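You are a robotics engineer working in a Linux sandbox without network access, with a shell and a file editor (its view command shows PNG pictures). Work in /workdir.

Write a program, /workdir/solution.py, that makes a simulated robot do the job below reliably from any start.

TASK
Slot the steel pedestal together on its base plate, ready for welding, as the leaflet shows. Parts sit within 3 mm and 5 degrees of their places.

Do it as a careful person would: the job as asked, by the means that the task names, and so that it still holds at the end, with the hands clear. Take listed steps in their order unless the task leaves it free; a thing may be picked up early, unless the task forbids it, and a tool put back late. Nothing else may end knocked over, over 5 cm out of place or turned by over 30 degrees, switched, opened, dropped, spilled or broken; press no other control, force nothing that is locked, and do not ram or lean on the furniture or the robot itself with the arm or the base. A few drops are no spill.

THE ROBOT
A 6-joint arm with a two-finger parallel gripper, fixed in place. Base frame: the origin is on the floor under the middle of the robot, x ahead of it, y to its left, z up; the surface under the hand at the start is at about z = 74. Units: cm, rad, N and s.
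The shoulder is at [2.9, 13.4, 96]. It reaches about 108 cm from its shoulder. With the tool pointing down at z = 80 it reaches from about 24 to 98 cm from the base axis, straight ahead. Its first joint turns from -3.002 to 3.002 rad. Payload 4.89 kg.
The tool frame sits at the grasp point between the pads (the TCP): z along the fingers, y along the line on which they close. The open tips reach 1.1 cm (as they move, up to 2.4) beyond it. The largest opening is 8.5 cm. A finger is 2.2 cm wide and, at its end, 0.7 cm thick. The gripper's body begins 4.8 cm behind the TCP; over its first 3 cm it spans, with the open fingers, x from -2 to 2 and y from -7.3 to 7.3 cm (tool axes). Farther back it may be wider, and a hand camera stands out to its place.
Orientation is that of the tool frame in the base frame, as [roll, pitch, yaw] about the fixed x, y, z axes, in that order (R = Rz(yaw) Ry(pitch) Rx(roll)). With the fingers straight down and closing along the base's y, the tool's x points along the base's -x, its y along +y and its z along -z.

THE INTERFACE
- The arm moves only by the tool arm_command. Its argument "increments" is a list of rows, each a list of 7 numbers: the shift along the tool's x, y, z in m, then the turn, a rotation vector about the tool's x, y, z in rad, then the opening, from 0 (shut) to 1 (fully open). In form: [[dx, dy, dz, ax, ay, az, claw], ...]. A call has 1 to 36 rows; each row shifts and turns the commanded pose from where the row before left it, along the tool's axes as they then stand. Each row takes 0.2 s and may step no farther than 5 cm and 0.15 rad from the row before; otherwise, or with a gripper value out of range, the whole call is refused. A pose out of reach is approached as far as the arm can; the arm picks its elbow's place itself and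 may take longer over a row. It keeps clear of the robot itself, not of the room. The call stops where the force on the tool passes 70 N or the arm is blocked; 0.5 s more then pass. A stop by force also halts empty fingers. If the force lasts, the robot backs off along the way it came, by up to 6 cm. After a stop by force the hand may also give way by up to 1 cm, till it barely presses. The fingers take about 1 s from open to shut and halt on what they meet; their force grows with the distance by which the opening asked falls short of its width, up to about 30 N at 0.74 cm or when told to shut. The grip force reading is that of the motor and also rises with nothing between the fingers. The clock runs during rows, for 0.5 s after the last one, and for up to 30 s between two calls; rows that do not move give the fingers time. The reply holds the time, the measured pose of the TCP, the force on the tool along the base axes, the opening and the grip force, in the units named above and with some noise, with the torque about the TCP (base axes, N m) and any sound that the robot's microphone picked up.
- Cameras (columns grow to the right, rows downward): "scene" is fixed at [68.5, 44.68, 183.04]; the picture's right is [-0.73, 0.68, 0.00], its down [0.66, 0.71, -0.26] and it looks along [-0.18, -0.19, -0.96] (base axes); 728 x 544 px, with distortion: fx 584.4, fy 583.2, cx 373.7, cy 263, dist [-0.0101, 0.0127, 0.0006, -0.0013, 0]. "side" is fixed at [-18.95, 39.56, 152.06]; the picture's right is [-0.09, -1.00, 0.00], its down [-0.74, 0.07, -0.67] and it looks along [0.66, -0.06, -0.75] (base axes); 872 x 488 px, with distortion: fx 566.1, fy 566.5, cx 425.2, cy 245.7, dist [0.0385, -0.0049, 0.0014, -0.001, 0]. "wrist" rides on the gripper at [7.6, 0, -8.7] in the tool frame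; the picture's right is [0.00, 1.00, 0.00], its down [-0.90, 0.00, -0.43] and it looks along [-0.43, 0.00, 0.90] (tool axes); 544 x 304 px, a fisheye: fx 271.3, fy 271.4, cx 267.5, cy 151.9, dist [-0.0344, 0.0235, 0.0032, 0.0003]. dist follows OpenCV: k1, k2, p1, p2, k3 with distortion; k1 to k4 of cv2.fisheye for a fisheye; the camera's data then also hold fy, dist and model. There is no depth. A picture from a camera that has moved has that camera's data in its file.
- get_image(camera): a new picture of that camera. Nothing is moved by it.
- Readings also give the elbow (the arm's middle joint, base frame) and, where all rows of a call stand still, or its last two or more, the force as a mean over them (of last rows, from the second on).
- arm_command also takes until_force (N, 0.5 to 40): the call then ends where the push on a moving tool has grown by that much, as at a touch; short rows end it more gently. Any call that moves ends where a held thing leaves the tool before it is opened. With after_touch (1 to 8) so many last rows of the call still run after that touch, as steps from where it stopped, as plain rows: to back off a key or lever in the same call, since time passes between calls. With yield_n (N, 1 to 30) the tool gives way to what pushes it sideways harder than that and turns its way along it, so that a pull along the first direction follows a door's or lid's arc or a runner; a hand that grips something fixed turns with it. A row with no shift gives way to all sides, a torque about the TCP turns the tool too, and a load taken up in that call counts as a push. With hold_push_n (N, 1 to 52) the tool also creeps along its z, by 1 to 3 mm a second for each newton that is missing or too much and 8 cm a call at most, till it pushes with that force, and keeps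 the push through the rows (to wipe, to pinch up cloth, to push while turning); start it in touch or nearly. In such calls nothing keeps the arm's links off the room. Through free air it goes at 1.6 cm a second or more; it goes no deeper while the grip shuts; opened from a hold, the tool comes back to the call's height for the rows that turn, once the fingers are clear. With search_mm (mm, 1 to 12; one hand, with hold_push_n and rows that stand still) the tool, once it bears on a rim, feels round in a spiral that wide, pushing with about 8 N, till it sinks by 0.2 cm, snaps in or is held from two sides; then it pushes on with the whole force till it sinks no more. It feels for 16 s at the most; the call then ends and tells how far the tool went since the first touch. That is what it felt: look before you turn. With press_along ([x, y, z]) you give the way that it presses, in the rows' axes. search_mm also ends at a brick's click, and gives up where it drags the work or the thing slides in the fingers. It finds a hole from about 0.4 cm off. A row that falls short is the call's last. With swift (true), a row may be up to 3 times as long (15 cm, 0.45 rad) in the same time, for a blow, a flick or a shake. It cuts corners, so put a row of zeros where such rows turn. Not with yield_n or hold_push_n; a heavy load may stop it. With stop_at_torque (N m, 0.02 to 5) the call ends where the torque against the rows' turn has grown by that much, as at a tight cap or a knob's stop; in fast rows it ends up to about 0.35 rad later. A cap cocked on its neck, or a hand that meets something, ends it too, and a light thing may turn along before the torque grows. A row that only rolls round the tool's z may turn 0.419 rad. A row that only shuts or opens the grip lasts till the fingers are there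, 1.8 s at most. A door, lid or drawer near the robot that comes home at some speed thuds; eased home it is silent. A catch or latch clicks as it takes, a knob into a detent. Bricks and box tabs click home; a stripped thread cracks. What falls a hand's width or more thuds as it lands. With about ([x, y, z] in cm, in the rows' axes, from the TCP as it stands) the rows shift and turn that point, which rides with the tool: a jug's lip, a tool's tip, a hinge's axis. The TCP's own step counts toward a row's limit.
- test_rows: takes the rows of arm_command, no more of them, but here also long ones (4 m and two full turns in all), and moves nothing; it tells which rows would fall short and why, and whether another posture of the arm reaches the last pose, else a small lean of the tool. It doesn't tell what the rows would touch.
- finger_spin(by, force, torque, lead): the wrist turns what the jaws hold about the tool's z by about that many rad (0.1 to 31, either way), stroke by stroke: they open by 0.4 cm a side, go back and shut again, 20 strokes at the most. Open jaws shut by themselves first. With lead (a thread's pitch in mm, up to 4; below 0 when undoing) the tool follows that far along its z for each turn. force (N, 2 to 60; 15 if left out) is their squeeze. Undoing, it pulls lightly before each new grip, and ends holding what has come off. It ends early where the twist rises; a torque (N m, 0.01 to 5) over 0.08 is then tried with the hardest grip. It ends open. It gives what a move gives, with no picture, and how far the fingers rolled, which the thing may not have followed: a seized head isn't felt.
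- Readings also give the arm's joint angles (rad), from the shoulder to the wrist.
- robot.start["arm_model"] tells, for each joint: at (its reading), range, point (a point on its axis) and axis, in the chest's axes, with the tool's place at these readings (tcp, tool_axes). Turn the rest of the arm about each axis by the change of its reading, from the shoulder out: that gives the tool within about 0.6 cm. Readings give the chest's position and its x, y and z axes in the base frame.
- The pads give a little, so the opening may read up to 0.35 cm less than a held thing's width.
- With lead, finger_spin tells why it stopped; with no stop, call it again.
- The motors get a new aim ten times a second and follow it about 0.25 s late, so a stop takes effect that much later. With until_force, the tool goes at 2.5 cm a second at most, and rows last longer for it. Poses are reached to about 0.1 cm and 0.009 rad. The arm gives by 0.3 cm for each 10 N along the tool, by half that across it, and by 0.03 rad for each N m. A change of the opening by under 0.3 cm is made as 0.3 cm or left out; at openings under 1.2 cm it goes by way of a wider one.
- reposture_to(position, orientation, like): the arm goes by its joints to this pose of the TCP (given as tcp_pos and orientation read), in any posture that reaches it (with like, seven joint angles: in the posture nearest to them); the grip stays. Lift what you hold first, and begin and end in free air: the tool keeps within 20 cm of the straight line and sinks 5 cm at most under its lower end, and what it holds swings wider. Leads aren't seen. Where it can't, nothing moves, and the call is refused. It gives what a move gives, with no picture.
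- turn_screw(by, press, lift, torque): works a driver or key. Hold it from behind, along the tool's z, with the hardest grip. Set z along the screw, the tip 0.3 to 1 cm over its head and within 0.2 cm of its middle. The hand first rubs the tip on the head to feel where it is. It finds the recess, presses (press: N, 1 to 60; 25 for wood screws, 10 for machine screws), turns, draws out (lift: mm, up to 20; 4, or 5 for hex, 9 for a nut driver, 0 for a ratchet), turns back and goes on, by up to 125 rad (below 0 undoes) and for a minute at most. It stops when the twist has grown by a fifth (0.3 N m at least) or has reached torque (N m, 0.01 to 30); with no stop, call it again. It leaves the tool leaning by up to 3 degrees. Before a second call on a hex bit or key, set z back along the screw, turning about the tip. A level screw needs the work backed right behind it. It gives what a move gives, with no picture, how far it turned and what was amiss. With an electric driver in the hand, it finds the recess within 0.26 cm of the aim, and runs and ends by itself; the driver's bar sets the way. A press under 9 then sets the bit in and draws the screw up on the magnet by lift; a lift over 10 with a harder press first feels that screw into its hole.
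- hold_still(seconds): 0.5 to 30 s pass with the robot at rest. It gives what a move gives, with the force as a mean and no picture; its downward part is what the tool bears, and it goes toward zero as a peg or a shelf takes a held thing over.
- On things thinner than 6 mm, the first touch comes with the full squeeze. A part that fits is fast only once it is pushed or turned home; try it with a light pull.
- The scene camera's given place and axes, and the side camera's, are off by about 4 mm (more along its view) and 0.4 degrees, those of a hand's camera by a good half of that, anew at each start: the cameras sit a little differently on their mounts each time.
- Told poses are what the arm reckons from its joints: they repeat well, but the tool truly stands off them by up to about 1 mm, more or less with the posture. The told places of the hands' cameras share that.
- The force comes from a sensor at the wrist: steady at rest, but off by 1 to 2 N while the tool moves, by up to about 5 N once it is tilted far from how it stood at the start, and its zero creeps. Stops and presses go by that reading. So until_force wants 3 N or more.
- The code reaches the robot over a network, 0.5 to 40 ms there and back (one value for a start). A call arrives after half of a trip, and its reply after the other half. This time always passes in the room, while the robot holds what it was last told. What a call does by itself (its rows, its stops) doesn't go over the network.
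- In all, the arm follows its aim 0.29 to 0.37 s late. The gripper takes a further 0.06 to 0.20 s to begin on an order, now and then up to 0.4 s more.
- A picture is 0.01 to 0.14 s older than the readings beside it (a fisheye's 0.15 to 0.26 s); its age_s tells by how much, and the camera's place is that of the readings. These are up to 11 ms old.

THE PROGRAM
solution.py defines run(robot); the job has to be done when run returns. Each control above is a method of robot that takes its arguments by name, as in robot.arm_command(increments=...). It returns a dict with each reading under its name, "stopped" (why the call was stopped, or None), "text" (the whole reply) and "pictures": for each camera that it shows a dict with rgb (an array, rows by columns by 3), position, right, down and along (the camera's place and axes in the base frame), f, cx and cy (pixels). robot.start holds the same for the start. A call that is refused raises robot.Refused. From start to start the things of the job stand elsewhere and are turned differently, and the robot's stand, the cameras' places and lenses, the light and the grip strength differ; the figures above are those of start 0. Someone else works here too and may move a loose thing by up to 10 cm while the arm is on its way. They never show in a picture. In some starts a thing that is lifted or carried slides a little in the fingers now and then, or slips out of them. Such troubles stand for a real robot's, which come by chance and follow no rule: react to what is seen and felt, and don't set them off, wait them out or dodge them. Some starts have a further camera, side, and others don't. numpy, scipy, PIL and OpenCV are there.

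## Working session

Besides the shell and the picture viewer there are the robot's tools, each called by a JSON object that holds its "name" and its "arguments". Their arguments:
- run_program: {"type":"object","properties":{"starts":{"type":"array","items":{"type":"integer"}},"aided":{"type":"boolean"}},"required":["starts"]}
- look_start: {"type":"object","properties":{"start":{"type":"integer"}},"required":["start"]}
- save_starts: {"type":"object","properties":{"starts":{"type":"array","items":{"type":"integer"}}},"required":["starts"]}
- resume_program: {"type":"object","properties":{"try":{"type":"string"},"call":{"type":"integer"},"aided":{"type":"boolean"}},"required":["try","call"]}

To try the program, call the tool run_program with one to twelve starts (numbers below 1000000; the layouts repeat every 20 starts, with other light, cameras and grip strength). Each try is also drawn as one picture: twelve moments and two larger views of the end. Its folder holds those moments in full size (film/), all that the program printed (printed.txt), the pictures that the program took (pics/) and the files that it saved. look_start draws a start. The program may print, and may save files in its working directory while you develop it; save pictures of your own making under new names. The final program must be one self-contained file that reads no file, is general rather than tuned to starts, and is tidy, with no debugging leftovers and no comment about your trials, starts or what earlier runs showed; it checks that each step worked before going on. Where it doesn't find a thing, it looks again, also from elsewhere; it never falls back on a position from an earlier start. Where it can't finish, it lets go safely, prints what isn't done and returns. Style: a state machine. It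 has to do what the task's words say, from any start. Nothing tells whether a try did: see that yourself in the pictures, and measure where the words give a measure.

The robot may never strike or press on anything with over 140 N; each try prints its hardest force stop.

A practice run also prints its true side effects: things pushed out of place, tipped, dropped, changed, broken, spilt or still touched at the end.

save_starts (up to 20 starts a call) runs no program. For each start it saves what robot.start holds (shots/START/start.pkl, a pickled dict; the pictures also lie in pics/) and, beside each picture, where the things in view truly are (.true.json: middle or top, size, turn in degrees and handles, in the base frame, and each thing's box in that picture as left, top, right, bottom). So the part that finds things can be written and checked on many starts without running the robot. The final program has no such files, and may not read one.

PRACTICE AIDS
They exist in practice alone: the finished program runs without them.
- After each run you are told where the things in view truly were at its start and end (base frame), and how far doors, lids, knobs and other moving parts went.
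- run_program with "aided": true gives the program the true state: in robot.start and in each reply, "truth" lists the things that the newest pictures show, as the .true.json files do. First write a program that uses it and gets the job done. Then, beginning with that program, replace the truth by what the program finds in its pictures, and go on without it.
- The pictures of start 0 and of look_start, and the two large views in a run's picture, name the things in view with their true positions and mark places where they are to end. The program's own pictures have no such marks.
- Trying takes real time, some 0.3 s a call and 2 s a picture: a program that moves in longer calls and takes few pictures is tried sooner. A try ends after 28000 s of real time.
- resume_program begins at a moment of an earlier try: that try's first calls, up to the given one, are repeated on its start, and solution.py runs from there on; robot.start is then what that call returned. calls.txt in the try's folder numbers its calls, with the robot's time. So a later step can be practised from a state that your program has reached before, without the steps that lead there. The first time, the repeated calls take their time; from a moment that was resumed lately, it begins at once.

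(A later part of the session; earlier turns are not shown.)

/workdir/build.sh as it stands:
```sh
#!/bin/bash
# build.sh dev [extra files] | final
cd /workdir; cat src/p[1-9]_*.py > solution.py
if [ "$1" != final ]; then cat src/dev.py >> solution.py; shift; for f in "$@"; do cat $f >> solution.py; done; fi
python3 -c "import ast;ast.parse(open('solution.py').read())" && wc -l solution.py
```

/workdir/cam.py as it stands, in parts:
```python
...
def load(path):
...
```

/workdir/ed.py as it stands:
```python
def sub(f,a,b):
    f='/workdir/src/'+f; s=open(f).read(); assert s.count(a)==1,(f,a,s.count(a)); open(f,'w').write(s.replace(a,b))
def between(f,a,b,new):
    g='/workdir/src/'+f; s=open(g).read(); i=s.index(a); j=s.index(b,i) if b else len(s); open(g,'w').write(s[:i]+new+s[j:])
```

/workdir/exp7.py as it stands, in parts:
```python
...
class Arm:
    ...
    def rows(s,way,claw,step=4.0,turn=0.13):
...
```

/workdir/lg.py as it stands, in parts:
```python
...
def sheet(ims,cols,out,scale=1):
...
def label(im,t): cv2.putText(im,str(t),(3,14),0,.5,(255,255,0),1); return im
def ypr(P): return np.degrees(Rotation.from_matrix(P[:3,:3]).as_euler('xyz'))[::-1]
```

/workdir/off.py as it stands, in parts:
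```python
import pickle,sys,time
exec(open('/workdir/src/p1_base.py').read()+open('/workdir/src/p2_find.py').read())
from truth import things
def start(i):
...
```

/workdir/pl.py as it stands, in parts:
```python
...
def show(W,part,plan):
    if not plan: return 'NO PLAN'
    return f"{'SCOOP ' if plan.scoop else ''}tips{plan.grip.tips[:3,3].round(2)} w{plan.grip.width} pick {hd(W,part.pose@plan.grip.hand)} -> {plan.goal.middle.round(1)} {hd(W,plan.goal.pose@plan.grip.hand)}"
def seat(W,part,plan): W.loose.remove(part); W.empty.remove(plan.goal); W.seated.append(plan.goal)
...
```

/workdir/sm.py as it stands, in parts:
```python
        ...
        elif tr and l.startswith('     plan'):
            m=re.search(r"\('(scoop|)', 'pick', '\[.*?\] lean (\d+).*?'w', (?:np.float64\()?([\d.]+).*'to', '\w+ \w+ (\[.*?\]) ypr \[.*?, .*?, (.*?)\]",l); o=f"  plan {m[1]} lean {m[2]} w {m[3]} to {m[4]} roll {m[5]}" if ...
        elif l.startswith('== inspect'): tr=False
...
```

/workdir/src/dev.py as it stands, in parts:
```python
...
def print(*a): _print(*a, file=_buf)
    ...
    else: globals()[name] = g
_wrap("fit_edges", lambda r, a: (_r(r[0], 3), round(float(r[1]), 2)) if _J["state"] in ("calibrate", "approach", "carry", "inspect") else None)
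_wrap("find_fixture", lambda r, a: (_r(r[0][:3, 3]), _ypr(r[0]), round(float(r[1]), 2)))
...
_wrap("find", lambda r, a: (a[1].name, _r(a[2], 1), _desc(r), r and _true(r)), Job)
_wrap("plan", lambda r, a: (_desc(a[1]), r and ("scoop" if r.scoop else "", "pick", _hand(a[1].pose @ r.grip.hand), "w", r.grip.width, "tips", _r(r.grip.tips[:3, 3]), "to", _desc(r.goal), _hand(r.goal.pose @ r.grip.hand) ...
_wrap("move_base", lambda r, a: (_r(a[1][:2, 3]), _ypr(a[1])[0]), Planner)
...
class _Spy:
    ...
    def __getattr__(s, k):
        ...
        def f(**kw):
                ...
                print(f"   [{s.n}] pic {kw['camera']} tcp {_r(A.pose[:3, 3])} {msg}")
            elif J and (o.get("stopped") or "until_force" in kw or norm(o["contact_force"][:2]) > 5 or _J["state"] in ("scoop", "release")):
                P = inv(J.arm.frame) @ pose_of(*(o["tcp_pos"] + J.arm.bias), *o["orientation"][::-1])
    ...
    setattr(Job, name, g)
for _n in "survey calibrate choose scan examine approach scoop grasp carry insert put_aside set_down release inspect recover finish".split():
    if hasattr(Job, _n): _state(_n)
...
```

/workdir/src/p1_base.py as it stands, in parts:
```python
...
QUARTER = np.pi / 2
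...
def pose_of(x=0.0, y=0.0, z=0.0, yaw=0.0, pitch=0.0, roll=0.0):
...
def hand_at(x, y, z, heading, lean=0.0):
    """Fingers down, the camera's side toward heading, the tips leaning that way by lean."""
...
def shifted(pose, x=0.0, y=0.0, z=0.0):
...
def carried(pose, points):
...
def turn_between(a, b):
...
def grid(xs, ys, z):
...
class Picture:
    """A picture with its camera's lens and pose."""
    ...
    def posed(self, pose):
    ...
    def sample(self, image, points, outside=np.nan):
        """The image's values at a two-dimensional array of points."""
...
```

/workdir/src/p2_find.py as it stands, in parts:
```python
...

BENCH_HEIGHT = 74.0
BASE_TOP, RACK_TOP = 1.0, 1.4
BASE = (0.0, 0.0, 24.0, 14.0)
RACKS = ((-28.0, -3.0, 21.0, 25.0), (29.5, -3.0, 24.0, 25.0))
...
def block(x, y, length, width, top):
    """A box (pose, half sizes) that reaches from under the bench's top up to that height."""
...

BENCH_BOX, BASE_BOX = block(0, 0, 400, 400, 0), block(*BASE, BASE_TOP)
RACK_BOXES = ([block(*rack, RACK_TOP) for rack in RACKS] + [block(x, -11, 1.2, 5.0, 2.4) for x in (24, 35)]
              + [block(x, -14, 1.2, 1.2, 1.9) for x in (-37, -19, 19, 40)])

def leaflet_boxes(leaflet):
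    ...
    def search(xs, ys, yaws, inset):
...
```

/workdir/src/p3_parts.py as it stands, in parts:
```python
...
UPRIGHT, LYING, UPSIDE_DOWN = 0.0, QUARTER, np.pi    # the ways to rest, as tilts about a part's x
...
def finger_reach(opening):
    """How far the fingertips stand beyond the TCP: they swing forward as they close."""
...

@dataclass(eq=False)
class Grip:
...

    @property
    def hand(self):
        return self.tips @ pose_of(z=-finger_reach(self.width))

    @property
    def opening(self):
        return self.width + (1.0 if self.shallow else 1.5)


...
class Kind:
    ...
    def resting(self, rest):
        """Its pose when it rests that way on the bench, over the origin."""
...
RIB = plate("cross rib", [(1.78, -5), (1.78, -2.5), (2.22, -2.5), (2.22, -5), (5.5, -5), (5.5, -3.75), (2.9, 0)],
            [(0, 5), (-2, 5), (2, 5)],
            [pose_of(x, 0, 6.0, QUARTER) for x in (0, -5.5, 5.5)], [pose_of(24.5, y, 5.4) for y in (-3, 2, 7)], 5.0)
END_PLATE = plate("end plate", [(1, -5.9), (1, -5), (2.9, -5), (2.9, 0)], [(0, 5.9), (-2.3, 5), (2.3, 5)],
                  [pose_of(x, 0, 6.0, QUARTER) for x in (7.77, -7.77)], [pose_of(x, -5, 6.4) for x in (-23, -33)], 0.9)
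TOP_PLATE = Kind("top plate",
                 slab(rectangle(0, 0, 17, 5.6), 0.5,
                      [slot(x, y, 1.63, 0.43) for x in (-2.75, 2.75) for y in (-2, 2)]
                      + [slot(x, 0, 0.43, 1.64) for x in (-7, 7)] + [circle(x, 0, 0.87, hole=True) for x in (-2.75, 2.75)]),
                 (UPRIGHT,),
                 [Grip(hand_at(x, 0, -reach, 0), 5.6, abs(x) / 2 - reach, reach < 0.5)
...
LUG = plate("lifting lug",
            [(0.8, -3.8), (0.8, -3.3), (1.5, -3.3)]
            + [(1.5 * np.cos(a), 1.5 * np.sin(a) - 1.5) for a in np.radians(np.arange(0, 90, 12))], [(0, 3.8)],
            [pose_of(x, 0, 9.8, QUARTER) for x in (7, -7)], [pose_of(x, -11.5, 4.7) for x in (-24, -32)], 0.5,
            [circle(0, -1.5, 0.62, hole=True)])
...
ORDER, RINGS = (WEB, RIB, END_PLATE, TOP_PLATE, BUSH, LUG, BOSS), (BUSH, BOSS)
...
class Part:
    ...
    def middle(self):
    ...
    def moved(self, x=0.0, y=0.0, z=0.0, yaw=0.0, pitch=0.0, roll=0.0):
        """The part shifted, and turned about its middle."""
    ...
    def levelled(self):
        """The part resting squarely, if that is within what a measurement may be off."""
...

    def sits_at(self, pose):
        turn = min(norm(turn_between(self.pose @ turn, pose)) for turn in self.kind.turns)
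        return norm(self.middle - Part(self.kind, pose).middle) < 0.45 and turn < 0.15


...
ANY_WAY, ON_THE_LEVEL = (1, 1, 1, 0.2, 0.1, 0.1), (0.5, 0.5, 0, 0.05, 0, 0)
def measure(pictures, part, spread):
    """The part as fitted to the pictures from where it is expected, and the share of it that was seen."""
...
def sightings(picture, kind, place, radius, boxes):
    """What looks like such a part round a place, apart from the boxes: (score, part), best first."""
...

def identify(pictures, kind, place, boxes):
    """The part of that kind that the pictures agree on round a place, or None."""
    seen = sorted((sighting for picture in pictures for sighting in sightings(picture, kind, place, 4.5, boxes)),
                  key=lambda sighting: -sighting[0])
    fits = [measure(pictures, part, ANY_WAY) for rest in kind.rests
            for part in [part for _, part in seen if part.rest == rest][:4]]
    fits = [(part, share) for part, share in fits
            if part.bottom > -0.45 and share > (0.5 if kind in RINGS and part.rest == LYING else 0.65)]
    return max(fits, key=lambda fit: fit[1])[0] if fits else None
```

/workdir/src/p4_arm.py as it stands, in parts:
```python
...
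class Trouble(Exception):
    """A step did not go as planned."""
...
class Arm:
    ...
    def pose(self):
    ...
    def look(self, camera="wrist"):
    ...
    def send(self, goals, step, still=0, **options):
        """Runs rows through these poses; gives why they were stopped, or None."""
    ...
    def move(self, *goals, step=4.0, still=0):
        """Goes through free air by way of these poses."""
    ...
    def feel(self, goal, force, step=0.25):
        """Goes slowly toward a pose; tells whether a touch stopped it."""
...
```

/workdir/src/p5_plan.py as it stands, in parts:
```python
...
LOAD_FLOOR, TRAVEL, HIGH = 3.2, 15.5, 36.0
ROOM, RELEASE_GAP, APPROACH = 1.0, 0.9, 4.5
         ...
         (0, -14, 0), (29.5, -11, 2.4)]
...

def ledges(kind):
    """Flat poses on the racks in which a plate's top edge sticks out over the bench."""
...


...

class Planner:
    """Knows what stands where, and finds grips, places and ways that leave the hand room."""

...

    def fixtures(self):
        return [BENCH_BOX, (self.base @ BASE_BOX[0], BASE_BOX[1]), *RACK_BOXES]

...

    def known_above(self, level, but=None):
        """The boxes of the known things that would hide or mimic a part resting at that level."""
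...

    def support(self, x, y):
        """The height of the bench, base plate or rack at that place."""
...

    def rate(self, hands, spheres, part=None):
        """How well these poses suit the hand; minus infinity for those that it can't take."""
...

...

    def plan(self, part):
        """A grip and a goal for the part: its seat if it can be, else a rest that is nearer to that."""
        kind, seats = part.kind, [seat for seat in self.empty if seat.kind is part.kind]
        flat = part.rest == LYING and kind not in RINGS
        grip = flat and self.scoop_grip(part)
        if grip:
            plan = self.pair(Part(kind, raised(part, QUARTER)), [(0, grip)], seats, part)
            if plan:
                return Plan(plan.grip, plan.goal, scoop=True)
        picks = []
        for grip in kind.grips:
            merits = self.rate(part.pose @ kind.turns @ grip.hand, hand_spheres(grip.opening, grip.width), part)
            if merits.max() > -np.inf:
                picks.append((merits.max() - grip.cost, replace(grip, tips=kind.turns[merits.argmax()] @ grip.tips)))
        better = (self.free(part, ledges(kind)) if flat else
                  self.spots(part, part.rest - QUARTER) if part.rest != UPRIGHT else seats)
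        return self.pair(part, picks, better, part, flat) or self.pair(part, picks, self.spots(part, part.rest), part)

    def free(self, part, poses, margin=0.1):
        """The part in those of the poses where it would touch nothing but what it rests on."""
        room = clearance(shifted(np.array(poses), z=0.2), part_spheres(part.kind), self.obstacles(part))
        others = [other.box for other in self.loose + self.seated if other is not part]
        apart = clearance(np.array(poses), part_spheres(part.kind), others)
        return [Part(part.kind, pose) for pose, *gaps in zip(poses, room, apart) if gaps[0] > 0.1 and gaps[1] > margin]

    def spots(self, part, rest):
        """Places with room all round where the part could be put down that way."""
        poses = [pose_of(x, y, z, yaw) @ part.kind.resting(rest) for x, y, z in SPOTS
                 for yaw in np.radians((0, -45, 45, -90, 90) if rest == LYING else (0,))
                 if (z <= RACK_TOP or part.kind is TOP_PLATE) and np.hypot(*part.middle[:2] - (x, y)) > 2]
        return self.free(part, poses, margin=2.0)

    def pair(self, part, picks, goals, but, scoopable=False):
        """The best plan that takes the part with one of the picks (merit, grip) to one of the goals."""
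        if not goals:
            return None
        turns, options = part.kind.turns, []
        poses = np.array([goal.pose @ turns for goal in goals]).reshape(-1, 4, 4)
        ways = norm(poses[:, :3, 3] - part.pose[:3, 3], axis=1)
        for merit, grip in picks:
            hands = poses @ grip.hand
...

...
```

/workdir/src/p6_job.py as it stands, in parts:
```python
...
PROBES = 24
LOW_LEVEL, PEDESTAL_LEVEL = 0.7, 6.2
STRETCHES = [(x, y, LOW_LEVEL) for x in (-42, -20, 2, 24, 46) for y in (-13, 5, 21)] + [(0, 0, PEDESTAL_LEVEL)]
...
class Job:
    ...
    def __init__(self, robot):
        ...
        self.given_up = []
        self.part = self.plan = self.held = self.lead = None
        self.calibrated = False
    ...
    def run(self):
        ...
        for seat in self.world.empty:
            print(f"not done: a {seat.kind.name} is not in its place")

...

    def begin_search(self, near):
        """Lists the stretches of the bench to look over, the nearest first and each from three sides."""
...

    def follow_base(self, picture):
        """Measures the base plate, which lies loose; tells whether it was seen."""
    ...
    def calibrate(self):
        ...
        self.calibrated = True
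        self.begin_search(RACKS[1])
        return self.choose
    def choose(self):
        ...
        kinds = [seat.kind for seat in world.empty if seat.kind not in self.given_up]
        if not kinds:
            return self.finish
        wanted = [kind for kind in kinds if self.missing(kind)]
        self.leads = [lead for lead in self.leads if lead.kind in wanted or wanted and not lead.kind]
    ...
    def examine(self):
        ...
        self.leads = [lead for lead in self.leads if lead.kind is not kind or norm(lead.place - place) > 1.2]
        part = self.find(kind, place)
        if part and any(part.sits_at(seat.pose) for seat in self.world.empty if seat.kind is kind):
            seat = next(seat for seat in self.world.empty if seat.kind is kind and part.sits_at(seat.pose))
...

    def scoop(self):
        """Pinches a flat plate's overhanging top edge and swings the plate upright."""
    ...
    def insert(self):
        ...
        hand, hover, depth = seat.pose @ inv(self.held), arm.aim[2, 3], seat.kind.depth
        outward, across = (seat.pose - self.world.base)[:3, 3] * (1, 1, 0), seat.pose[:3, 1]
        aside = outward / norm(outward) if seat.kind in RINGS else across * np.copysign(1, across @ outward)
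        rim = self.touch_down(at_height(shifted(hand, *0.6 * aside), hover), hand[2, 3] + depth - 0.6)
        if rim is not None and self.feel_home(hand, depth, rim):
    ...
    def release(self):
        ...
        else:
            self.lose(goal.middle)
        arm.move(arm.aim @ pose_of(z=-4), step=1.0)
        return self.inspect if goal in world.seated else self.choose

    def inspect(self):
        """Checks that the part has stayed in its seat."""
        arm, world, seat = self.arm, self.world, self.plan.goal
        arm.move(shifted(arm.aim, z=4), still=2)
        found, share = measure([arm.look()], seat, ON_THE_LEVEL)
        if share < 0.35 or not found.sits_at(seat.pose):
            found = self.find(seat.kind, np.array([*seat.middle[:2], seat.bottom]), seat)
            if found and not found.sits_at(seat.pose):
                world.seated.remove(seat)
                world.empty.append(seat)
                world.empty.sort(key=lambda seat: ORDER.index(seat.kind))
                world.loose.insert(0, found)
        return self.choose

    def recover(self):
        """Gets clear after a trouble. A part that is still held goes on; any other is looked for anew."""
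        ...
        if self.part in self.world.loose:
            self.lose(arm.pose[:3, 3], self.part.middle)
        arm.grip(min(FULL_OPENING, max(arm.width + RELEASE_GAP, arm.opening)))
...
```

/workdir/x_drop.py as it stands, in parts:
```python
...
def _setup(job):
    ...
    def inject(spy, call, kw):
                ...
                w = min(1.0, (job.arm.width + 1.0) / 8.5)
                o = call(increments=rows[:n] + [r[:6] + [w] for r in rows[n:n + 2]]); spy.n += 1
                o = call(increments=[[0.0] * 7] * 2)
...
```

```bash
cd /workdir && ls runs | tr '\n' ' '; echo; for r in runs/*; do if [ -f $r/calls.txt ] && [[ $r != *016_* ]]; then grep -H "left the tool" $r/calls.txt | cut -c1-150; fi; done | head -40; head -5 runs/013_start1/calls.txt | cut -c1-250; for r in runs/013*; do grep -H -B3 "trouble.*left the tool" $r/full.txt | grep -v trouble | cut -c1-170; done
```

```text
002_start7 003_start7 004_start7 005_start7 006_start7 007_start7 008_start7 009_start0 009_start1 010_start10 010_start11 010_start12 010_start13 010_start14 010_start2 010_start3 010_start4 010_start5 010_start6 010_start8 010_start9 011_start100 011_start101 011_start102 011_start103 011_start104 011_start105 011_start106 011_start107 011_start108 011_start109 011_start110 011_start111 012_start14 012_start7 013_start1 013_start108 013_start11 013_start12 013_start2 013_start4 014_start2 015_start2 016_start0 016_start14 016_start18 016_start3 016_start5 016_start9 
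1 1.7 s arm_command
2 10.6 s arm_command
3 10.7 s get_image
4 10.7 s get_image
5 10.7 s get_image
runs/013_start108/full.txt-   [228] t=395.8 5 at [31.21, -10.99, 3.73] F [-0.5, 0.1, -0.3] M [-0.01, -0.05, 0.02] w 7.08 | None
runs/013_start108/full.txt-== carry top plate call 230 t=399.0 w=5.61
runs/013_start108/full.txt-   [231] t=401.8  at [5.53, -11.82, 6.77] F [-0.9, 0.7, -1.0] M [-0.09, -0.13, -0.01] w 0.63 | r 10: the held thing left the tool
runs/013_start11/full.txt-   [239] t=433.7 5 at [-33.01, -4.91, 5.59] F [-0.3, 0.7, -0.8] M [-0.1, -0.02, -0.02] w 1.88 | None
runs/013_start11/full.txt-== carry end plate call 241 t=437.1 w=0.4
runs/013_start11/full.txt-   [242] t=438.9  at [-19.5, -7.26, 9.6] F [0.0, 0.1, -0.1] M [-0.06, 0.0, -0.03] w 0.0 | r 6: the held thing left the tool
--
runs/013_start11/full.txt-   [449] t=773.6 5 at [45.86, 13.23, 3.53] F [0.2, 0.5, 0.4] M [-0.07, 0.02, -0.02] w 3.48 | None
runs/013_start11/full.txt-== carry corner boss call 451 t=776.9 w=1.96
runs/013_start11/full.txt-   [452] t=782.7  at [31.35, -11.86, 9.74] F [0.4, 0.5, 0.2] M [-0.04, 0.07, -0.03] w 0.0 | r 16: the held thing left the tool
--
runs/013_start11/full.txt-   [481] t=828.3 5 at [38.81, -11.98, 4.87] F [0.6, 0.8, 1.1] M [-0.11, 0.1, -0.03] w 3.56 | None
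runs/013_start11/full.txt-== carry corner boss call 483 t=831.5 w=2.0
runs/013_start11/full.txt-   [484] t=838.0  at [-10.26, -5.17, 7.53] F [0.2, -0.9, -0.1] M [0.14, 0.03, -0.04] w 0.0 | r 23: the held thing left the tool
runs/013_start2/full.txt-   [229] t=411.6 5 at [-33.03, -5.02, 5.62] F [0.5, 0.5, 0.3] M [-0.07, 0.06, 0.0] w 1.88 | None
runs/013_start2/full.txt-== carry end plate call 231 t=415.1 w=0.4
runs/013_start2/full.txt-   [232] t=418.2  at [-2.96, -10.24, 9.62] F [-0.1, 0.1, 0.1] M [-0.02, -0.01, -0.01] w 0.0 | r 12: the held thing left the tool
--
runs/013_start2/full.txt-   [264] t=471.3 5 at [-9.67, -7.55, 2.44] F [-0.5, -0.1, 1.8] M [-0.12, -0.02, -0.02] w 6.79 | r 14: F
runs/013_start2/full.txt-== carry end plate call 267 t=475.7 w=5.8
runs/013_start2/full.txt-   [268] t=477.3  at [-7.77, -11.99, 6.88] F [-0.5, 0.8, 0.3] M [-0.15, -0.06, -0.06] w 1.08 | r 4: the held thing left the tool
runs/013_start4/full.txt-   [331] t=573.4 5 at [7.47, -10.68, 3.63] F [-0.5, -0.1, 0.0] M [0.04, -0.06, 0.02] w 3.49 | None
runs/013_start4/full.txt-== carry corner boss call 333 t=576.6 w=2.02
runs/013_start4/full.txt-   [334] t=578.5  at [9.04, -3.97, 11.9] F [-0.5, -0.5, -0.9] M [0.08, -0.07, 0.0] w 0.0 | r 6: the held thing left the tool
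--
runs/013_start4/full.txt-   [365] t=622.7 5 at [9.4, -19.01, 2.54] F [1.0, -0.5, 0.4] M [0.04, 0.08, 0.15] w 3.53 | None
runs/013_start4/full.txt-== carry corner boss call 367 t=625.9 w=2.02
runs/013_start4/full.txt-   [368] t=631.3  at [-1.52, -13.79, 5.99] F [0.7, -2.0, 0.9] M [0.33, 0.12, 0.13] w 0.0 | r 20: the held thing left the tool
```

```bash
cd /workdir && python3 -c "
exec(open('lg.py').read())
ims=[]
for s in range(20):
    F,Lf,sc=pickle.load(open(f'v/lay{s}.pkl','rb'))
    st=pickle.load(open(f'shots/{s}/start.pkl','rb'))
    p=Picture(st['pictures']['scene']); p=p.posed(inv(F)@p.pose)
    G=grid(np.arange(-90,100,.5),np.arange(60,-60,-.5),0)
    im=np.ascontiguousarray(np.dstack([p.sample(p.rgb[...,i],G,0) for i in range(3)]).astype('u1'))
    for x in (-60,-70,60,70): cv2.line(im,(int((x+90)*2),0),(int((x+90)*2),240),(255,0,255),1)
    cv2.line(im,(0,168),(380,168),(255,0,255),1)
    ims.append(label(im,s))
sheet(ims,5,'v/rooms.png',1)"
```

```text
(no output)
```

View /workdir/v/rooms.png

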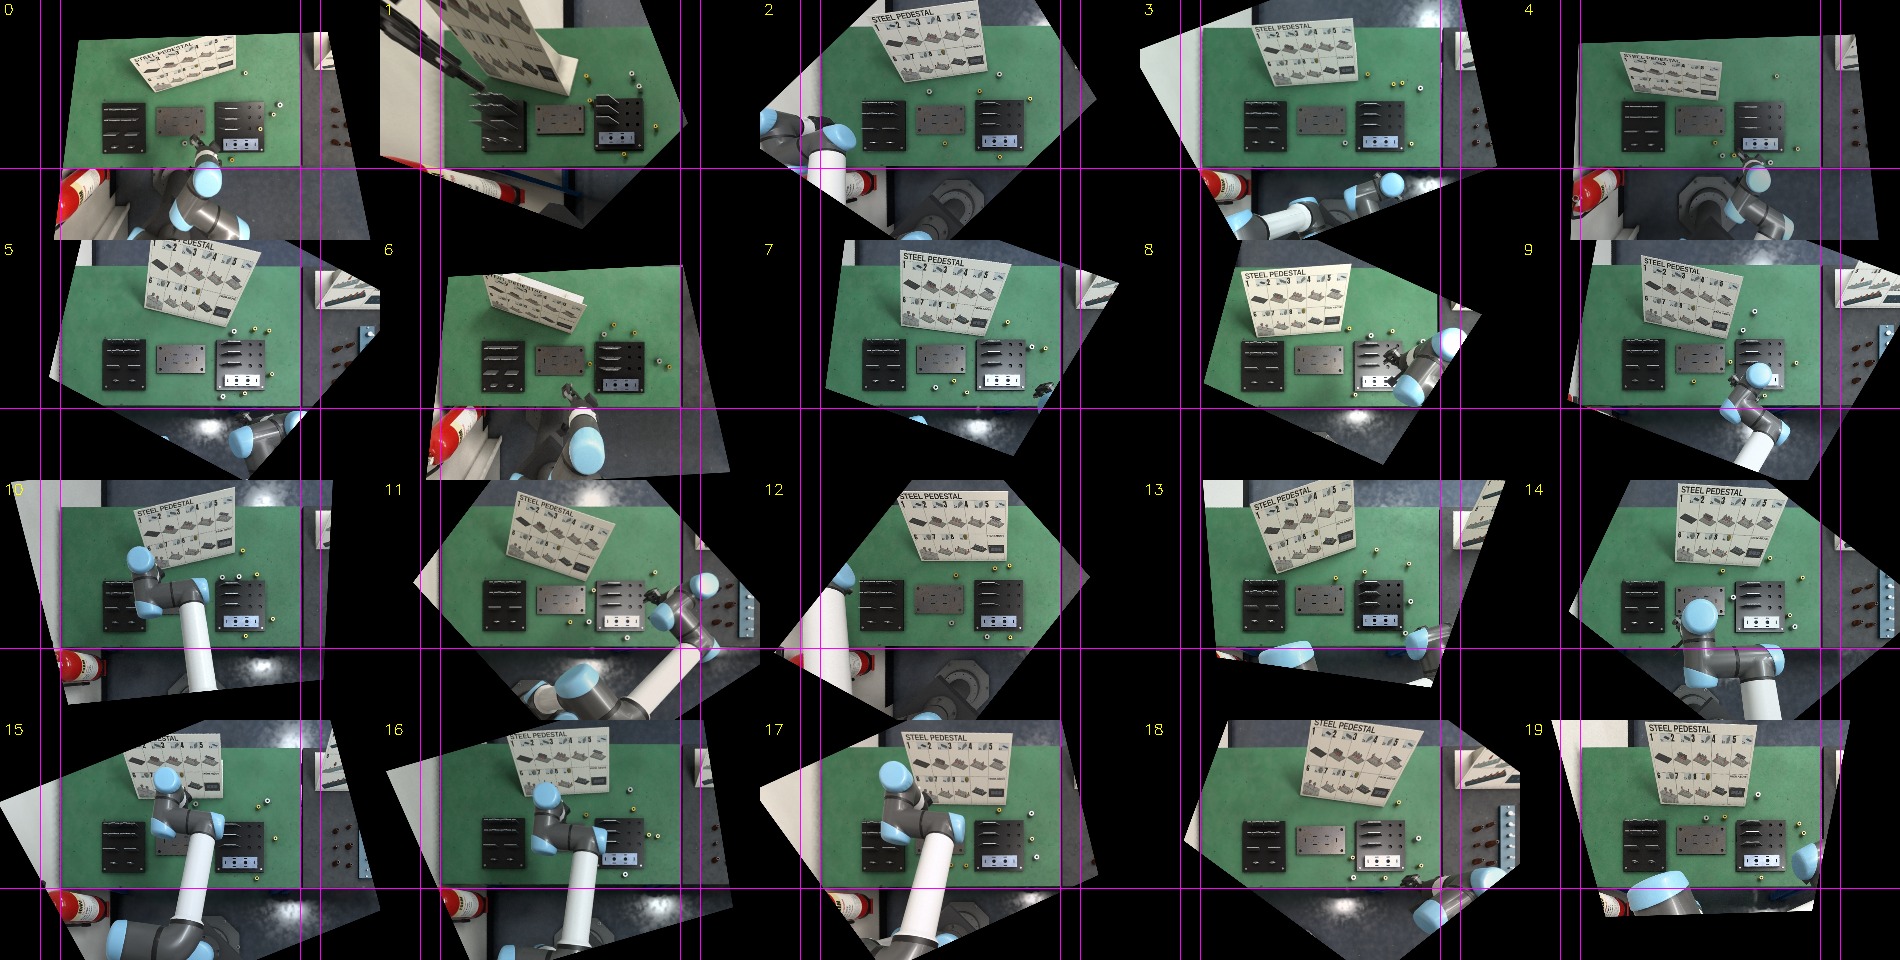

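```bash
cd /workdir && python3 - <<'E'
import re,glob,collections
D=collections.defaultdict(list)
for f in sorted(glob.glob('runs/01[23]*/full.txt')):
    L=open(f).read().split('\n'); kind=None
    for i,l in enumerate(L):
        if l.startswith('== release'): kind=' '.join(l.split()[2:4])
        if l.startswith('== inspect'):
            m=re.search(r'fit_edges \((\[.*\]), (\S+)\)',L[i+2]); t=re.search(r'TRUE-exp (\[.*?\]).*tilt (\d+)',L[i+1])
            if m: o=eval(m[1]); D[kind].append(f"{m[2]}"+(f"({o[0]:.1f},{o[1]:.1f})" if max(abs(o[0]),abs(o[1]))>.2 else '')+(f"T{t[1]}" if t and max(map(abs,eval(t[1])))>.3 else ''))
for k,v in D.items(): print(k,' '.join(v))
E
```

```text
long web 0.64 0.55 0.61 0.66 0.86 0.87 0.82 0.82 0.86 0.87 0.86 0.87 0.88 0.79 0.87 0.87
cross rib 0.91 0.92 0.92 0.85 0.88 0.92 0.89 0.99 0.86 0.89 0.89 0.89 0.88 0.89 0.89 0.88 0.91 0.93 0.88 0.91 0.99 0.91 0.91 0.93
end plate 1.0 1.0 1.0 1.0 1.0 1.0 1.0 1.0 1.0 1.0 1.0 1.0 1.0 1.0 0.96
top plate 0.85 0.84 0.8 0.85 0.86 0.82 0.82
wide bush 0.82 0.85 0.78 0.75 0.88 0.93 0.75 0.93 0.78 0.72 0.8 0.93 0.85 0.82
lifting lug 0.81(-0.0,-0.2) 0.78 0.78(-0.0,-0.2) 0.75 0.84 0.88 0.78 0.69 0.75 0.59 0.81 0.69 0.78 0.78
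corner boss 0.84 0.91 0.75 0.94 0.91 0.97 1.0 0.94 0.97 0.72 0.91 0.91 0.72 0.91 0.91 0.88 0.81 0.69 0.97 0.94 0.88 0.94 0.97 1.0 0.97
```

```bash
cd /workdir && cp -r src src_v2a && python3 - <<'E'
from ed import *
# wall
sub('p2_find.py','''BENCH_BOX, BASE_BOX = block(0, 0, 400, 400, 0), block(*BASE, BASE_TOP)
''','''BENCH_BOX, BASE_BOX = block(0, 0, 400, 400, 0), block(*BASE, BASE_TOP)
WALL_BOX = pose_of(-112), np.array([50, 200, 200])
''')
sub('p3_parts.py','''    def sits_at(self, pose):
        turn = min(norm(turn_between(self.pose @ turn, pose)) for turn in self.kind.turns)
        return norm(self.middle - Part(self.kind, pose).middle) < 0.45 and turn < 0.15
''','''    def sits_at(self, seat, within):
        turn = min(norm(turn_between(self.pose @ turn, seat.pose)) for turn in self.kind.turns)
        return norm(self.middle - seat.middle) < within and turn < 0.15
''')
sub('p3_parts.py','''    @property
    def box(self):''','''    @property
    def foot(self):
        return np.array([*self.middle[:2], self.bottom])

    @property
    def box(self):''')
between('p3_parts.py','def identify(',None,'''def identify(pictures, kind, place, boxes):
    """The parts of that kind that the pictures agree on round a place, the surest first."""
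    seen = sorted((sighting for picture in pictures for sighting in sightings(picture, kind, place, 4.5, boxes)),
                  key=lambda sighting: -sighting[0])
    fits = [measure(pictures, part, ANY_WAY) for rest in kind.rests
            for part in [part for _, part in seen if part.rest == rest][:4]]
    return [part for part, share in sorted(fits, key=lambda fit: -fit[1])
            if part.bottom > -0.45 and share > (0.5 if kind in RINGS and part.rest == LYING else 0.65)]
''')
between('p5_plan.py','def ledges(','class Planner','''def ledges(kind, shelves):
    """Flat poses on the shelves (boxes) in which a plate's top edge sticks out over their edge."""
    flat, poses = kind.resting(LYING), []
    flat = shifted(flat, y=-flat[1, 3] - (1.3 if kind is LUG else 1.5))
    for (shelf, half), quarter in product(shelves, range(4)):
        along, across = np.roll(half[:2], quarter)
        play = along - min(kind.high[0] + 0.5, 5.5)
        poses += [shelf @ pose_of(yaw=quarter * QUARTER) @ shifted(flat, offset, -across, half[2])
                  for offset in np.linspace(-play, play, 7) if play > 0]
    return poses


@dataclass
class Plan:
    grip: Grip
    goal: Part
    means: str = "grasp"     # or "scoop", or "drag"


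''')
between('p5_plan.py','    def fixtures(self):','    def known_above','''    def shelves(self):
        """The racks, and the top plate while it waits on its stand."""
        stand = Part(TOP_PLATE, TOP_PLATE.stores[0])
        return RACK_BOXES[:2] + [part.box for part in self.loose if part.kind is TOP_PLATE and part.sits_at(stand, 1)]

    def fixtures(self):
        return [BENCH_BOX, (self.base @ BASE_BOX[0], BASE_BOX[1]), *RACK_BOXES]

    def obstacles(self, but=None):
        parts = [part.box for part in self.loose + self.seated if part is not but]
        return self.fixtures() + [WALL_BOX] + leaflet_boxes(self.leaflet) + parts

''')
between('p5_plan.py','    def support(self','    def rate(','''    def support(self, part):
        """The height of the bench, base plate or shelf under the part's middle."""
        return max((pose[2, 3] + half[2] for pose, half in self.fixtures() + self.shelves()
                    if (abs(carried(inv(pose), part.middle)[:2]) < half[:2]).all() and pose[2, 3] < part.bottom), default=0)

''')
between('p5_plan.py','    def plan(self, part):','    def pair(','''    def plan(self, part):
        """A grip and a goal for the part: its seat if it can be, else a rest that is nearer to that."""
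        kind, others = part.kind, [other.box for other in self.loose if other is not part]
        seats = [seat for seat in self.empty
                 if seat.kind is kind and clearance(seat.pose[None], part_spheres(kind), others)[0] > -0.1]
        flat = part.rest == LYING and kind not in RINGS
        grip = flat and self.scoop_grip(part)
        plan = grip and self.pair(Part(kind, raised(part, QUARTER)), [(0, grip)], seats, part)
        if plan:
            return replace(plan, means="scoop")
        picks = self.picks(part, part)
        better = (self.free(part, ledges(kind, self.shelves()), margin=1.0) if flat else
                  self.spots(part, part.rest - QUARTER) if part.rest != UPRIGHT else seats)
        return (self.pair(part, picks, better, part, flat)
                or self.pair(part, picks, self.spots(part, part.rest), part) or self.drag(part))

    def picks(self, part, but):
        """The grips for which there is room on the part, each with its merit."""
        picks, turns = [], part.kind.turns
        for grip in part.kind.grips:
            merits = self.rate(part.pose @ turns @ grip.hand, hand_spheres(grip.opening, grip.width), but)
            if merits.max() > -np.inf:
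                picks.append((merits.max() - grip.cost, replace(grip, tips=turns[merits.argmax()] @ grip.tips)))
        return picks

    def free(self, part, poses, margin):
        """The part in those of the poses where it would keep that far from all but what it rests on."""
        goals, spheres = [Part(part.kind, pose) for pose in poses], part_spheres(part.kind)
        return [goal for goal in goals
                if clearance(shifted(goal.pose[None], z=0.2), spheres, self.obstacles(part))[0] > 0.1
                and clearance(goal.pose[None], spheres, self.known_above(goal.bottom, part))[0] > margin]

    def spots(self, part, rest):
        """Places with room all round where the part could be put down that way."""
        poses = [pose_of(x, y, z, yaw) @ part.kind.resting(rest) for x, y, z in SPOTS
                 for yaw in np.radians((0, -45, 45, -90, 90) if rest == LYING else (0,))
                 if (z <= RACK_TOP or part.kind is TOP_PLATE) and np.hypot(*part.middle[:2] - (x, y)) > 2]
        return self.free(part, poses, margin=2.0)

    def drag(self, part):
        """A plan to pull a hemmed-in part, under the shut fingertips, to where it can be gripped."""
        points = 0.7 * part_spheres(part.kind, part.pose)[:, :3] + 0.3 * part.middle
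        tips = np.array([hand_at(x, y, z + 0.3, heading, lean) for x, y, z in points if z > points[:, 2].max() - 0.6
                         for heading in np.radians(np.arange(0, 360, 45)) for lean in (0, 0.35)])
        hands, shut = tips @ pose_of(z=-finger_reach(0)), hand_spheres(0)
        merits = self.rate(hands, shut, part) - norm(tips[:, :3, 3] - part.middle, axis=1) / 3
        best = (-np.inf, None)
        for distance, angle in product((3, 5, 8), np.radians(np.arange(0, 360, 30))):
            shift = distance * np.array([np.cos(angle), np.sin(angle)])
            goal = part.moved(*shift)
            way = np.array([shifted(part.pose, *share * shift, 0.3) for share in np.linspace(0, 1, 9)])
            room = clearance(way, part_spheres(part.kind), self.obstacles(part))
            if room.min() < min(room[0], 0.2) - 0.02 or goal.middle[1] < BENCH_FRONT + 5:
                continue
            gain = max((merit for merit, _ in self.picks(goal, part)), default=-np.inf) - distance / 20
            both = merits + self.rate(shifted(hands, *shift), shut, part) + gain - abs(self.support(goal) - self.support(part))
            if both.max() > best[0]:
                best = both.max(), Plan(Grip(inv(part.pose) @ tips[both.argmax()], 0), goal, "drag")
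        return best[1]

''')
sub('p2_find.py','BENCH_HEIGHT = 74.0','BENCH_HEIGHT, BENCH_FRONT = 74.0, -23.0')
# job
between('p6_job.py','LOW_LEVEL, PEDESTAL_LEVEL','@dataclass','''LOW_LEVEL = 0.7
STRETCHES = [(x, y, LOW_LEVEL) for x in (-42, -20, 2, 24, 46) for y in (-13, 5, 21)]
PERCHES = [(0, 0, 6.2), (0, 0, 3.5), (-28, 0, 6.4), (24.5, 2, 5.4), (29.5, -11, 2.9)]    # on top of other parts


''')
sub('p6_job.py','self.part = self.plan = self.held = self.lead = None','self.part = self.plan = self.held = self.lead = self.just_found = None')
between('p6_job.py','    def begin_search(','    def follow_base','''    def begin_search(self, near, stretches):
        """Lists the stretches to look over, the nearest first and each from three sides."""
        self.leads = [lead for lead in self.leads if lead.kind]
        self.leads += [Lead(promise - norm(np.subtract(place, near)) / 300, np.array(place), None, QUARTER + turn)
                       for place in stretches for promise, turn in ((0.65, 0), (0.45, -0.8), (0.3, 0.8))]

    def look_for(self, kind, *places):
        """Starts a search for a part of that kind, with these places first."""
        self.begin_search(places[0], STRETCHES + PERCHES)
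        self.leads += [Lead(1.0, np.array(place), kind) for place in places]

    def lose(self, *places):
        """Forgets where the present part is, so that it is looked for."""
        self.world.loose.remove(self.part)
        self.look_for(self.part.kind, *places)
        self.part = self.held = None

    def find(self, kind, place):
        """Looks closely at a place from three sides; gives a new part of that kind that lies there, or None."""
        world = self.world
        pictures = self.view(place + (0, 0, kind.resting(UPRIGHT)[2, 3] / 3), QUARTER + np.array([-0.9, 0, 0.9]), 23)
        for part in identify(pictures, kind, place, world.known_above(place[2])) if len(pictures) > 1 else []:
            if all(norm(part.middle - other.middle) > 1 for other in world.loose + world.seated):
                part = part.levelled()
                gap = world.support(part) - part.bottom
                if abs(gap) < 0.3 and abs(part.pose[2, 2] - np.cos(part.rest)) < 1e-6:
                    part = part.moved(z=gap)
                return measure(pictures, part, ON_THE_LEVEL)[0]
        return None

    def check(self, seat, picture):
        """Sees whether a part is in its seat; if it is not seen there, it is looked for."""
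        world = self.world
        found, share = measure([picture], seat, ON_THE_LEVEL)
        if share < 0.35 or not found.sits_at(seat, 0.45):
            world.seated.remove(seat)
            world.empty = sorted(world.empty + [seat], key=lambda seat: ORDER.index(seat.kind))
            self.look_for(seat.kind, seat.foot)

''')
sub('p6_job.py','self.begin_search(RACKS[1])','self.begin_search((*RACKS[1][:2], 0), STRETCHES)')
sub('p6_job.py','''        if not kinds:
            return self.finish
''','''        if not kinds:
            return self.review if self.count("review") < 1 else self.finish
''')
between('p6_job.py','        part = self.find(kind, place)\n','    def scoop(self)','''        part = self.just_found = self.find(kind, place)
        seat = part and next((seat for seat in self.world.empty if seat.kind is kind and part.sits_at(seat, 0.3)), None)
        if seat:
            self.world.empty.remove(seat)
            self.world.seated.append(seat)
        elif part:
            self.world.loose.insert(0, part)
        return self.choose

    def approach(self):
        """Comes to the part and measures it afresh, since it may have been moved."""
        arm, part, grip = self.arm, self.part, self.plan.grip
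        hand = part.pose @ grip.hand
        step, arm.opening, hand = {"grasp": (self.grasp, grip.opening, hand), "drag": (self.drag, 0, hand),
                                   "scoop": (self.scoop, SCOOP_OPENING, scoop_poses(part, grip)[0])}[self.plan.means]
        trusted, self.just_found = part is self.just_found, None
        self.travel(hand @ pose_of(z=-APPROACH), TRAVEL)
        found, share = measure([arm.look()], part, ON_THE_LEVEL)
        shift = carried(inv(part.pose), found.middle) - part.kind.centre
        edge_on = part.rest == UPRIGHT and part.kind not in (TOP_PLATE, *RINGS)
        if share > 0.35 and (abs(shift[1]) < 0.25 if edge_on else norm(shift) < 0.4):
            part.pose = found.pose if part.rest == UPRIGHT and not edge_on else part.pose
        elif not trusted:
            self.lose(part.foot)
            return self.choose
        return step

    def drag(self):
        """Presses the fingertips on the part and pulls it into the open."""
        arm, goal = self.arm, self.plan.goal
        hand = self.part.pose @ self.plan.grip.hand
        arm.move(shifted(hand, z=2), step=1.0)
        if not arm.feel(shifted(hand, z=-1), 4, step=0.2):
            raise Trouble("the fingers did not meet the part")
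        arm.send([shifted(arm.aim, *goal.middle - self.part.middle)], 0.3, hold_push_n=8)
        arm.aim = arm.pose
        self.lose(goal.foot, self.part.foot)
        arm.move(arm.aim @ pose_of(z=-4), step=1.0)
        return self.choose

''')
sub('p6_job.py','''        outward, across = (seat.pose - self.world.base)[:3, 3] * (1, 1, 0), seat.pose[:3, 1]
        aside = outward / norm(outward) if seat.kind in RINGS else across * np.copysign(1, across @ outward)
''','''        outward, (along, across) = (seat.pose - self.world.base)[:3, 3] * (1, 1, 0), seat.pose[:3, :2].T
        aside = outward / norm(outward) if seat.kind in RINGS else along + across * np.copysign(1, across @ outward)
''')
sub('p6_job.py','            self.lose(goal.middle)\n','            self.lose(goal.foot)\n')
between('p6_job.py','    def inspect(self)','    def recover(','''    def inspect(self):
        """Checks that the part has stayed in its seat."""
        self.arm.move(shifted(self.arm.aim, z=4), still=2)
        self.check(self.plan.goal, self.arm.look())
        return self.choose

    def review(self):
        """Checks once more the parts that a knock could have unseated."""
        for seat in [seat for seat in self.world.seated if seat.kind in (LUG, *RINGS)]:
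            for picture in self.view(seat.middle, [QUARTER], 20):
                self.check(seat, picture)
        return self.choose

''')
sub('p6_job.py','self.lose(arm.pose[:3, 3], self.part.middle)','self.lose((*arm.pose[:2, 3], LOW_LEVEL), self.part.foot)')
sub('p6_job.py','print(f"not done: a {seat.kind.name} is not in its place")','print(f"not done: one {seat.kind.name} is not in its place")')
sub('dev.py','("scoop" if r.scoop else "", "pick"','(r.means if r.means != "grasp" else "", "pick"')
sub('dev.py','approach scoop grasp carry insert put_aside set_down release inspect recover','approach drag scoop grasp carry insert put_aside set_down release inspect review recover')
sub('dev.py','in ("calibrate", "approach", "carry", "inspect")','in ("calibrate", "approach", "carry", "inspect", "review")')
sub('dev.py','in ("scoop", "release")','in ("scoop", "release", "drag")')
E
sed -i "s/(scoop|)/(scoop|drag|)/" sm.py; sed -i "s/{'SCOOP ' if plan.scoop else ''}/{plan.means} /" pl.py
cat > mkres.py <<'E'
"""mkres.py RUN CALL : writes x_res.py with the last snapshot at or before CALL"""
import pickle,sys
S=[s for s in pickle.load(open(f'runs/{sys.argv[1]}/snaps.pkl','rb')) if s['n']<=int(sys.argv[2])]
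s=[x for x in S if x['n']==S[-1]['n']][0]
open('x_res.py','w').write(f'\n_J["resume"] = {s!r}\n'); print('resume at call',s['n'],'loose',len(s['loose']),'seated',len(s['seated']),'leads',len(s['leads']))
E
cat > t7.py <<'E'
# offline: random flat drops of each plate kind at its stage; follow the plans till the part is seated
exec(open('t6.py').read().split("def margin")[0])
def stage(W,kind,done):
    while W.empty[0].kind is not kind or done>0:
        done-=W.empty[0].kind is kind
        s=W.empty.pop(0); W.seated.append(s); W.loose.remove(next(p for p in W.loose if p.kind is s.kind))
def trial(i):
    rng=np.random.default_rng(i); s=i%20; W=layout(s); kind=KINDS[(i//20)%len(KINDS)]; stage(W,kind,rng.integers(len(kind.seats)))
    part=next(p for p in W.loose if p.kind is kind); plan=W.plan(part)
    W.arm.aim=shifted(part.pose@plan.grip.hand,z=2); W.arm.opening=0
    R=W.route(shifted(plan.goal.pose@plan.grip.hand,z=(5.1 if part.kind in(RIB,END_PLATE) else part.kind.depth)+3.2),0,part,inv(plan.grip.hand))
    for _ in range(300):
        xy=R[rng.integers(len(R)),:2,3]+rng.normal(0,2.5,2); rest=rng.choice(kind.rests[1:] or kind.rests)
        p=Part(kind,pose_of(*xy,20,rng.uniform(0,7))@kind.resting(rest)); p=p.moved(z=W.support(p)-20)
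        if clearance(shifted(p.pose[None],z=.1),part_spheres(kind),W.obstacles(part))[0]>0.05: break
    else: return None
    part.pose=p.pose; out=[f'{i} s{s} {kind.name} {p.middle.round(1)} {ypr(p.pose)[0]:.0f}']; t=time.time()
    for step in range(6):
        plan=W.plan(part)
        if not plan: out.append('NO PLAN'); return False,out
        out.append(f'{plan.means}>{plan.goal.middle.round(0).astype(int)}')
        try:
            hand=scoop_poses(part,plan.grip)[0] if plan.means=='scoop' else part.pose@plan.grip.hand
            W.arm.aim=hand_at(*part.middle[:2],15,QUARTER); W.arm.opening=plan.grip.opening; W.route(hand@pose_of(z=-4.5),TRAVEL)
        except Trouble: out.append('NO ROUTE'); return False,out
        if plan.goal in W.empty: return True,out+[f'{time.time()-t:.1f}s']
        part.pose=plan.goal.pose
    return False,out+['LOOP']
KINDS=[ORDER[int(c)] for c in (sys.argv[2] if len(sys.argv)>2 else '0123456')]
if __name__=='__main__':
    import collections; C=collections.Counter()
    for r in Pool(2).imap(trial,range(int(sys.argv[1]))):
        if r:
            k=' '.join(r[1][0].split()[2:4]); C[k,r[0],'drag' in ' '.join(r[1])]+=1
            if not r[0] or len(sys.argv)>3: print(*r[1])
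    print(sorted(C.items()))
E
nproc; time python3 t7.py 280
```

```text
2
[(('corner boss', True, False), 40), (('cross rib', True, False), 35), (('cross rib', True, True), 5), (('end plate', True, False), 40), (('lifting lug', True, False), 36), (('lifting lug', True, True), 4), (('long web', True, False), 35), (('long web', True, True), 5), (('top plate', True, False), 40), (('wide bush', True, False), 39), (('wide bush', True, True), 1)]
real	2m42.688s
user	5m1.126s
sys	0m2.682s
```

```bash
cd /workdir && python3 - <<'E'
s=open('x_drop.py').read()
s=s.replace('''o = call(increments=rows[:n] + [r[:6] + [w] for r in rows[n:n + 2]]); spy.n += 1''','''o = call(increments=(rows[:n] + [r[:6] + [w] for r in rows[n:n + 2]])[:33] + [[0.0] * 6 + [w]] * 3); spy.n += 1''')
open('x_drop.py','w').write(s)
E
echo '_DROP.update(p=0.4, most=5, seed=1)' > x_cfg.py; ./build.sh dev x_drop.py x_cfg.py
```

```text
1586 solution.py
```

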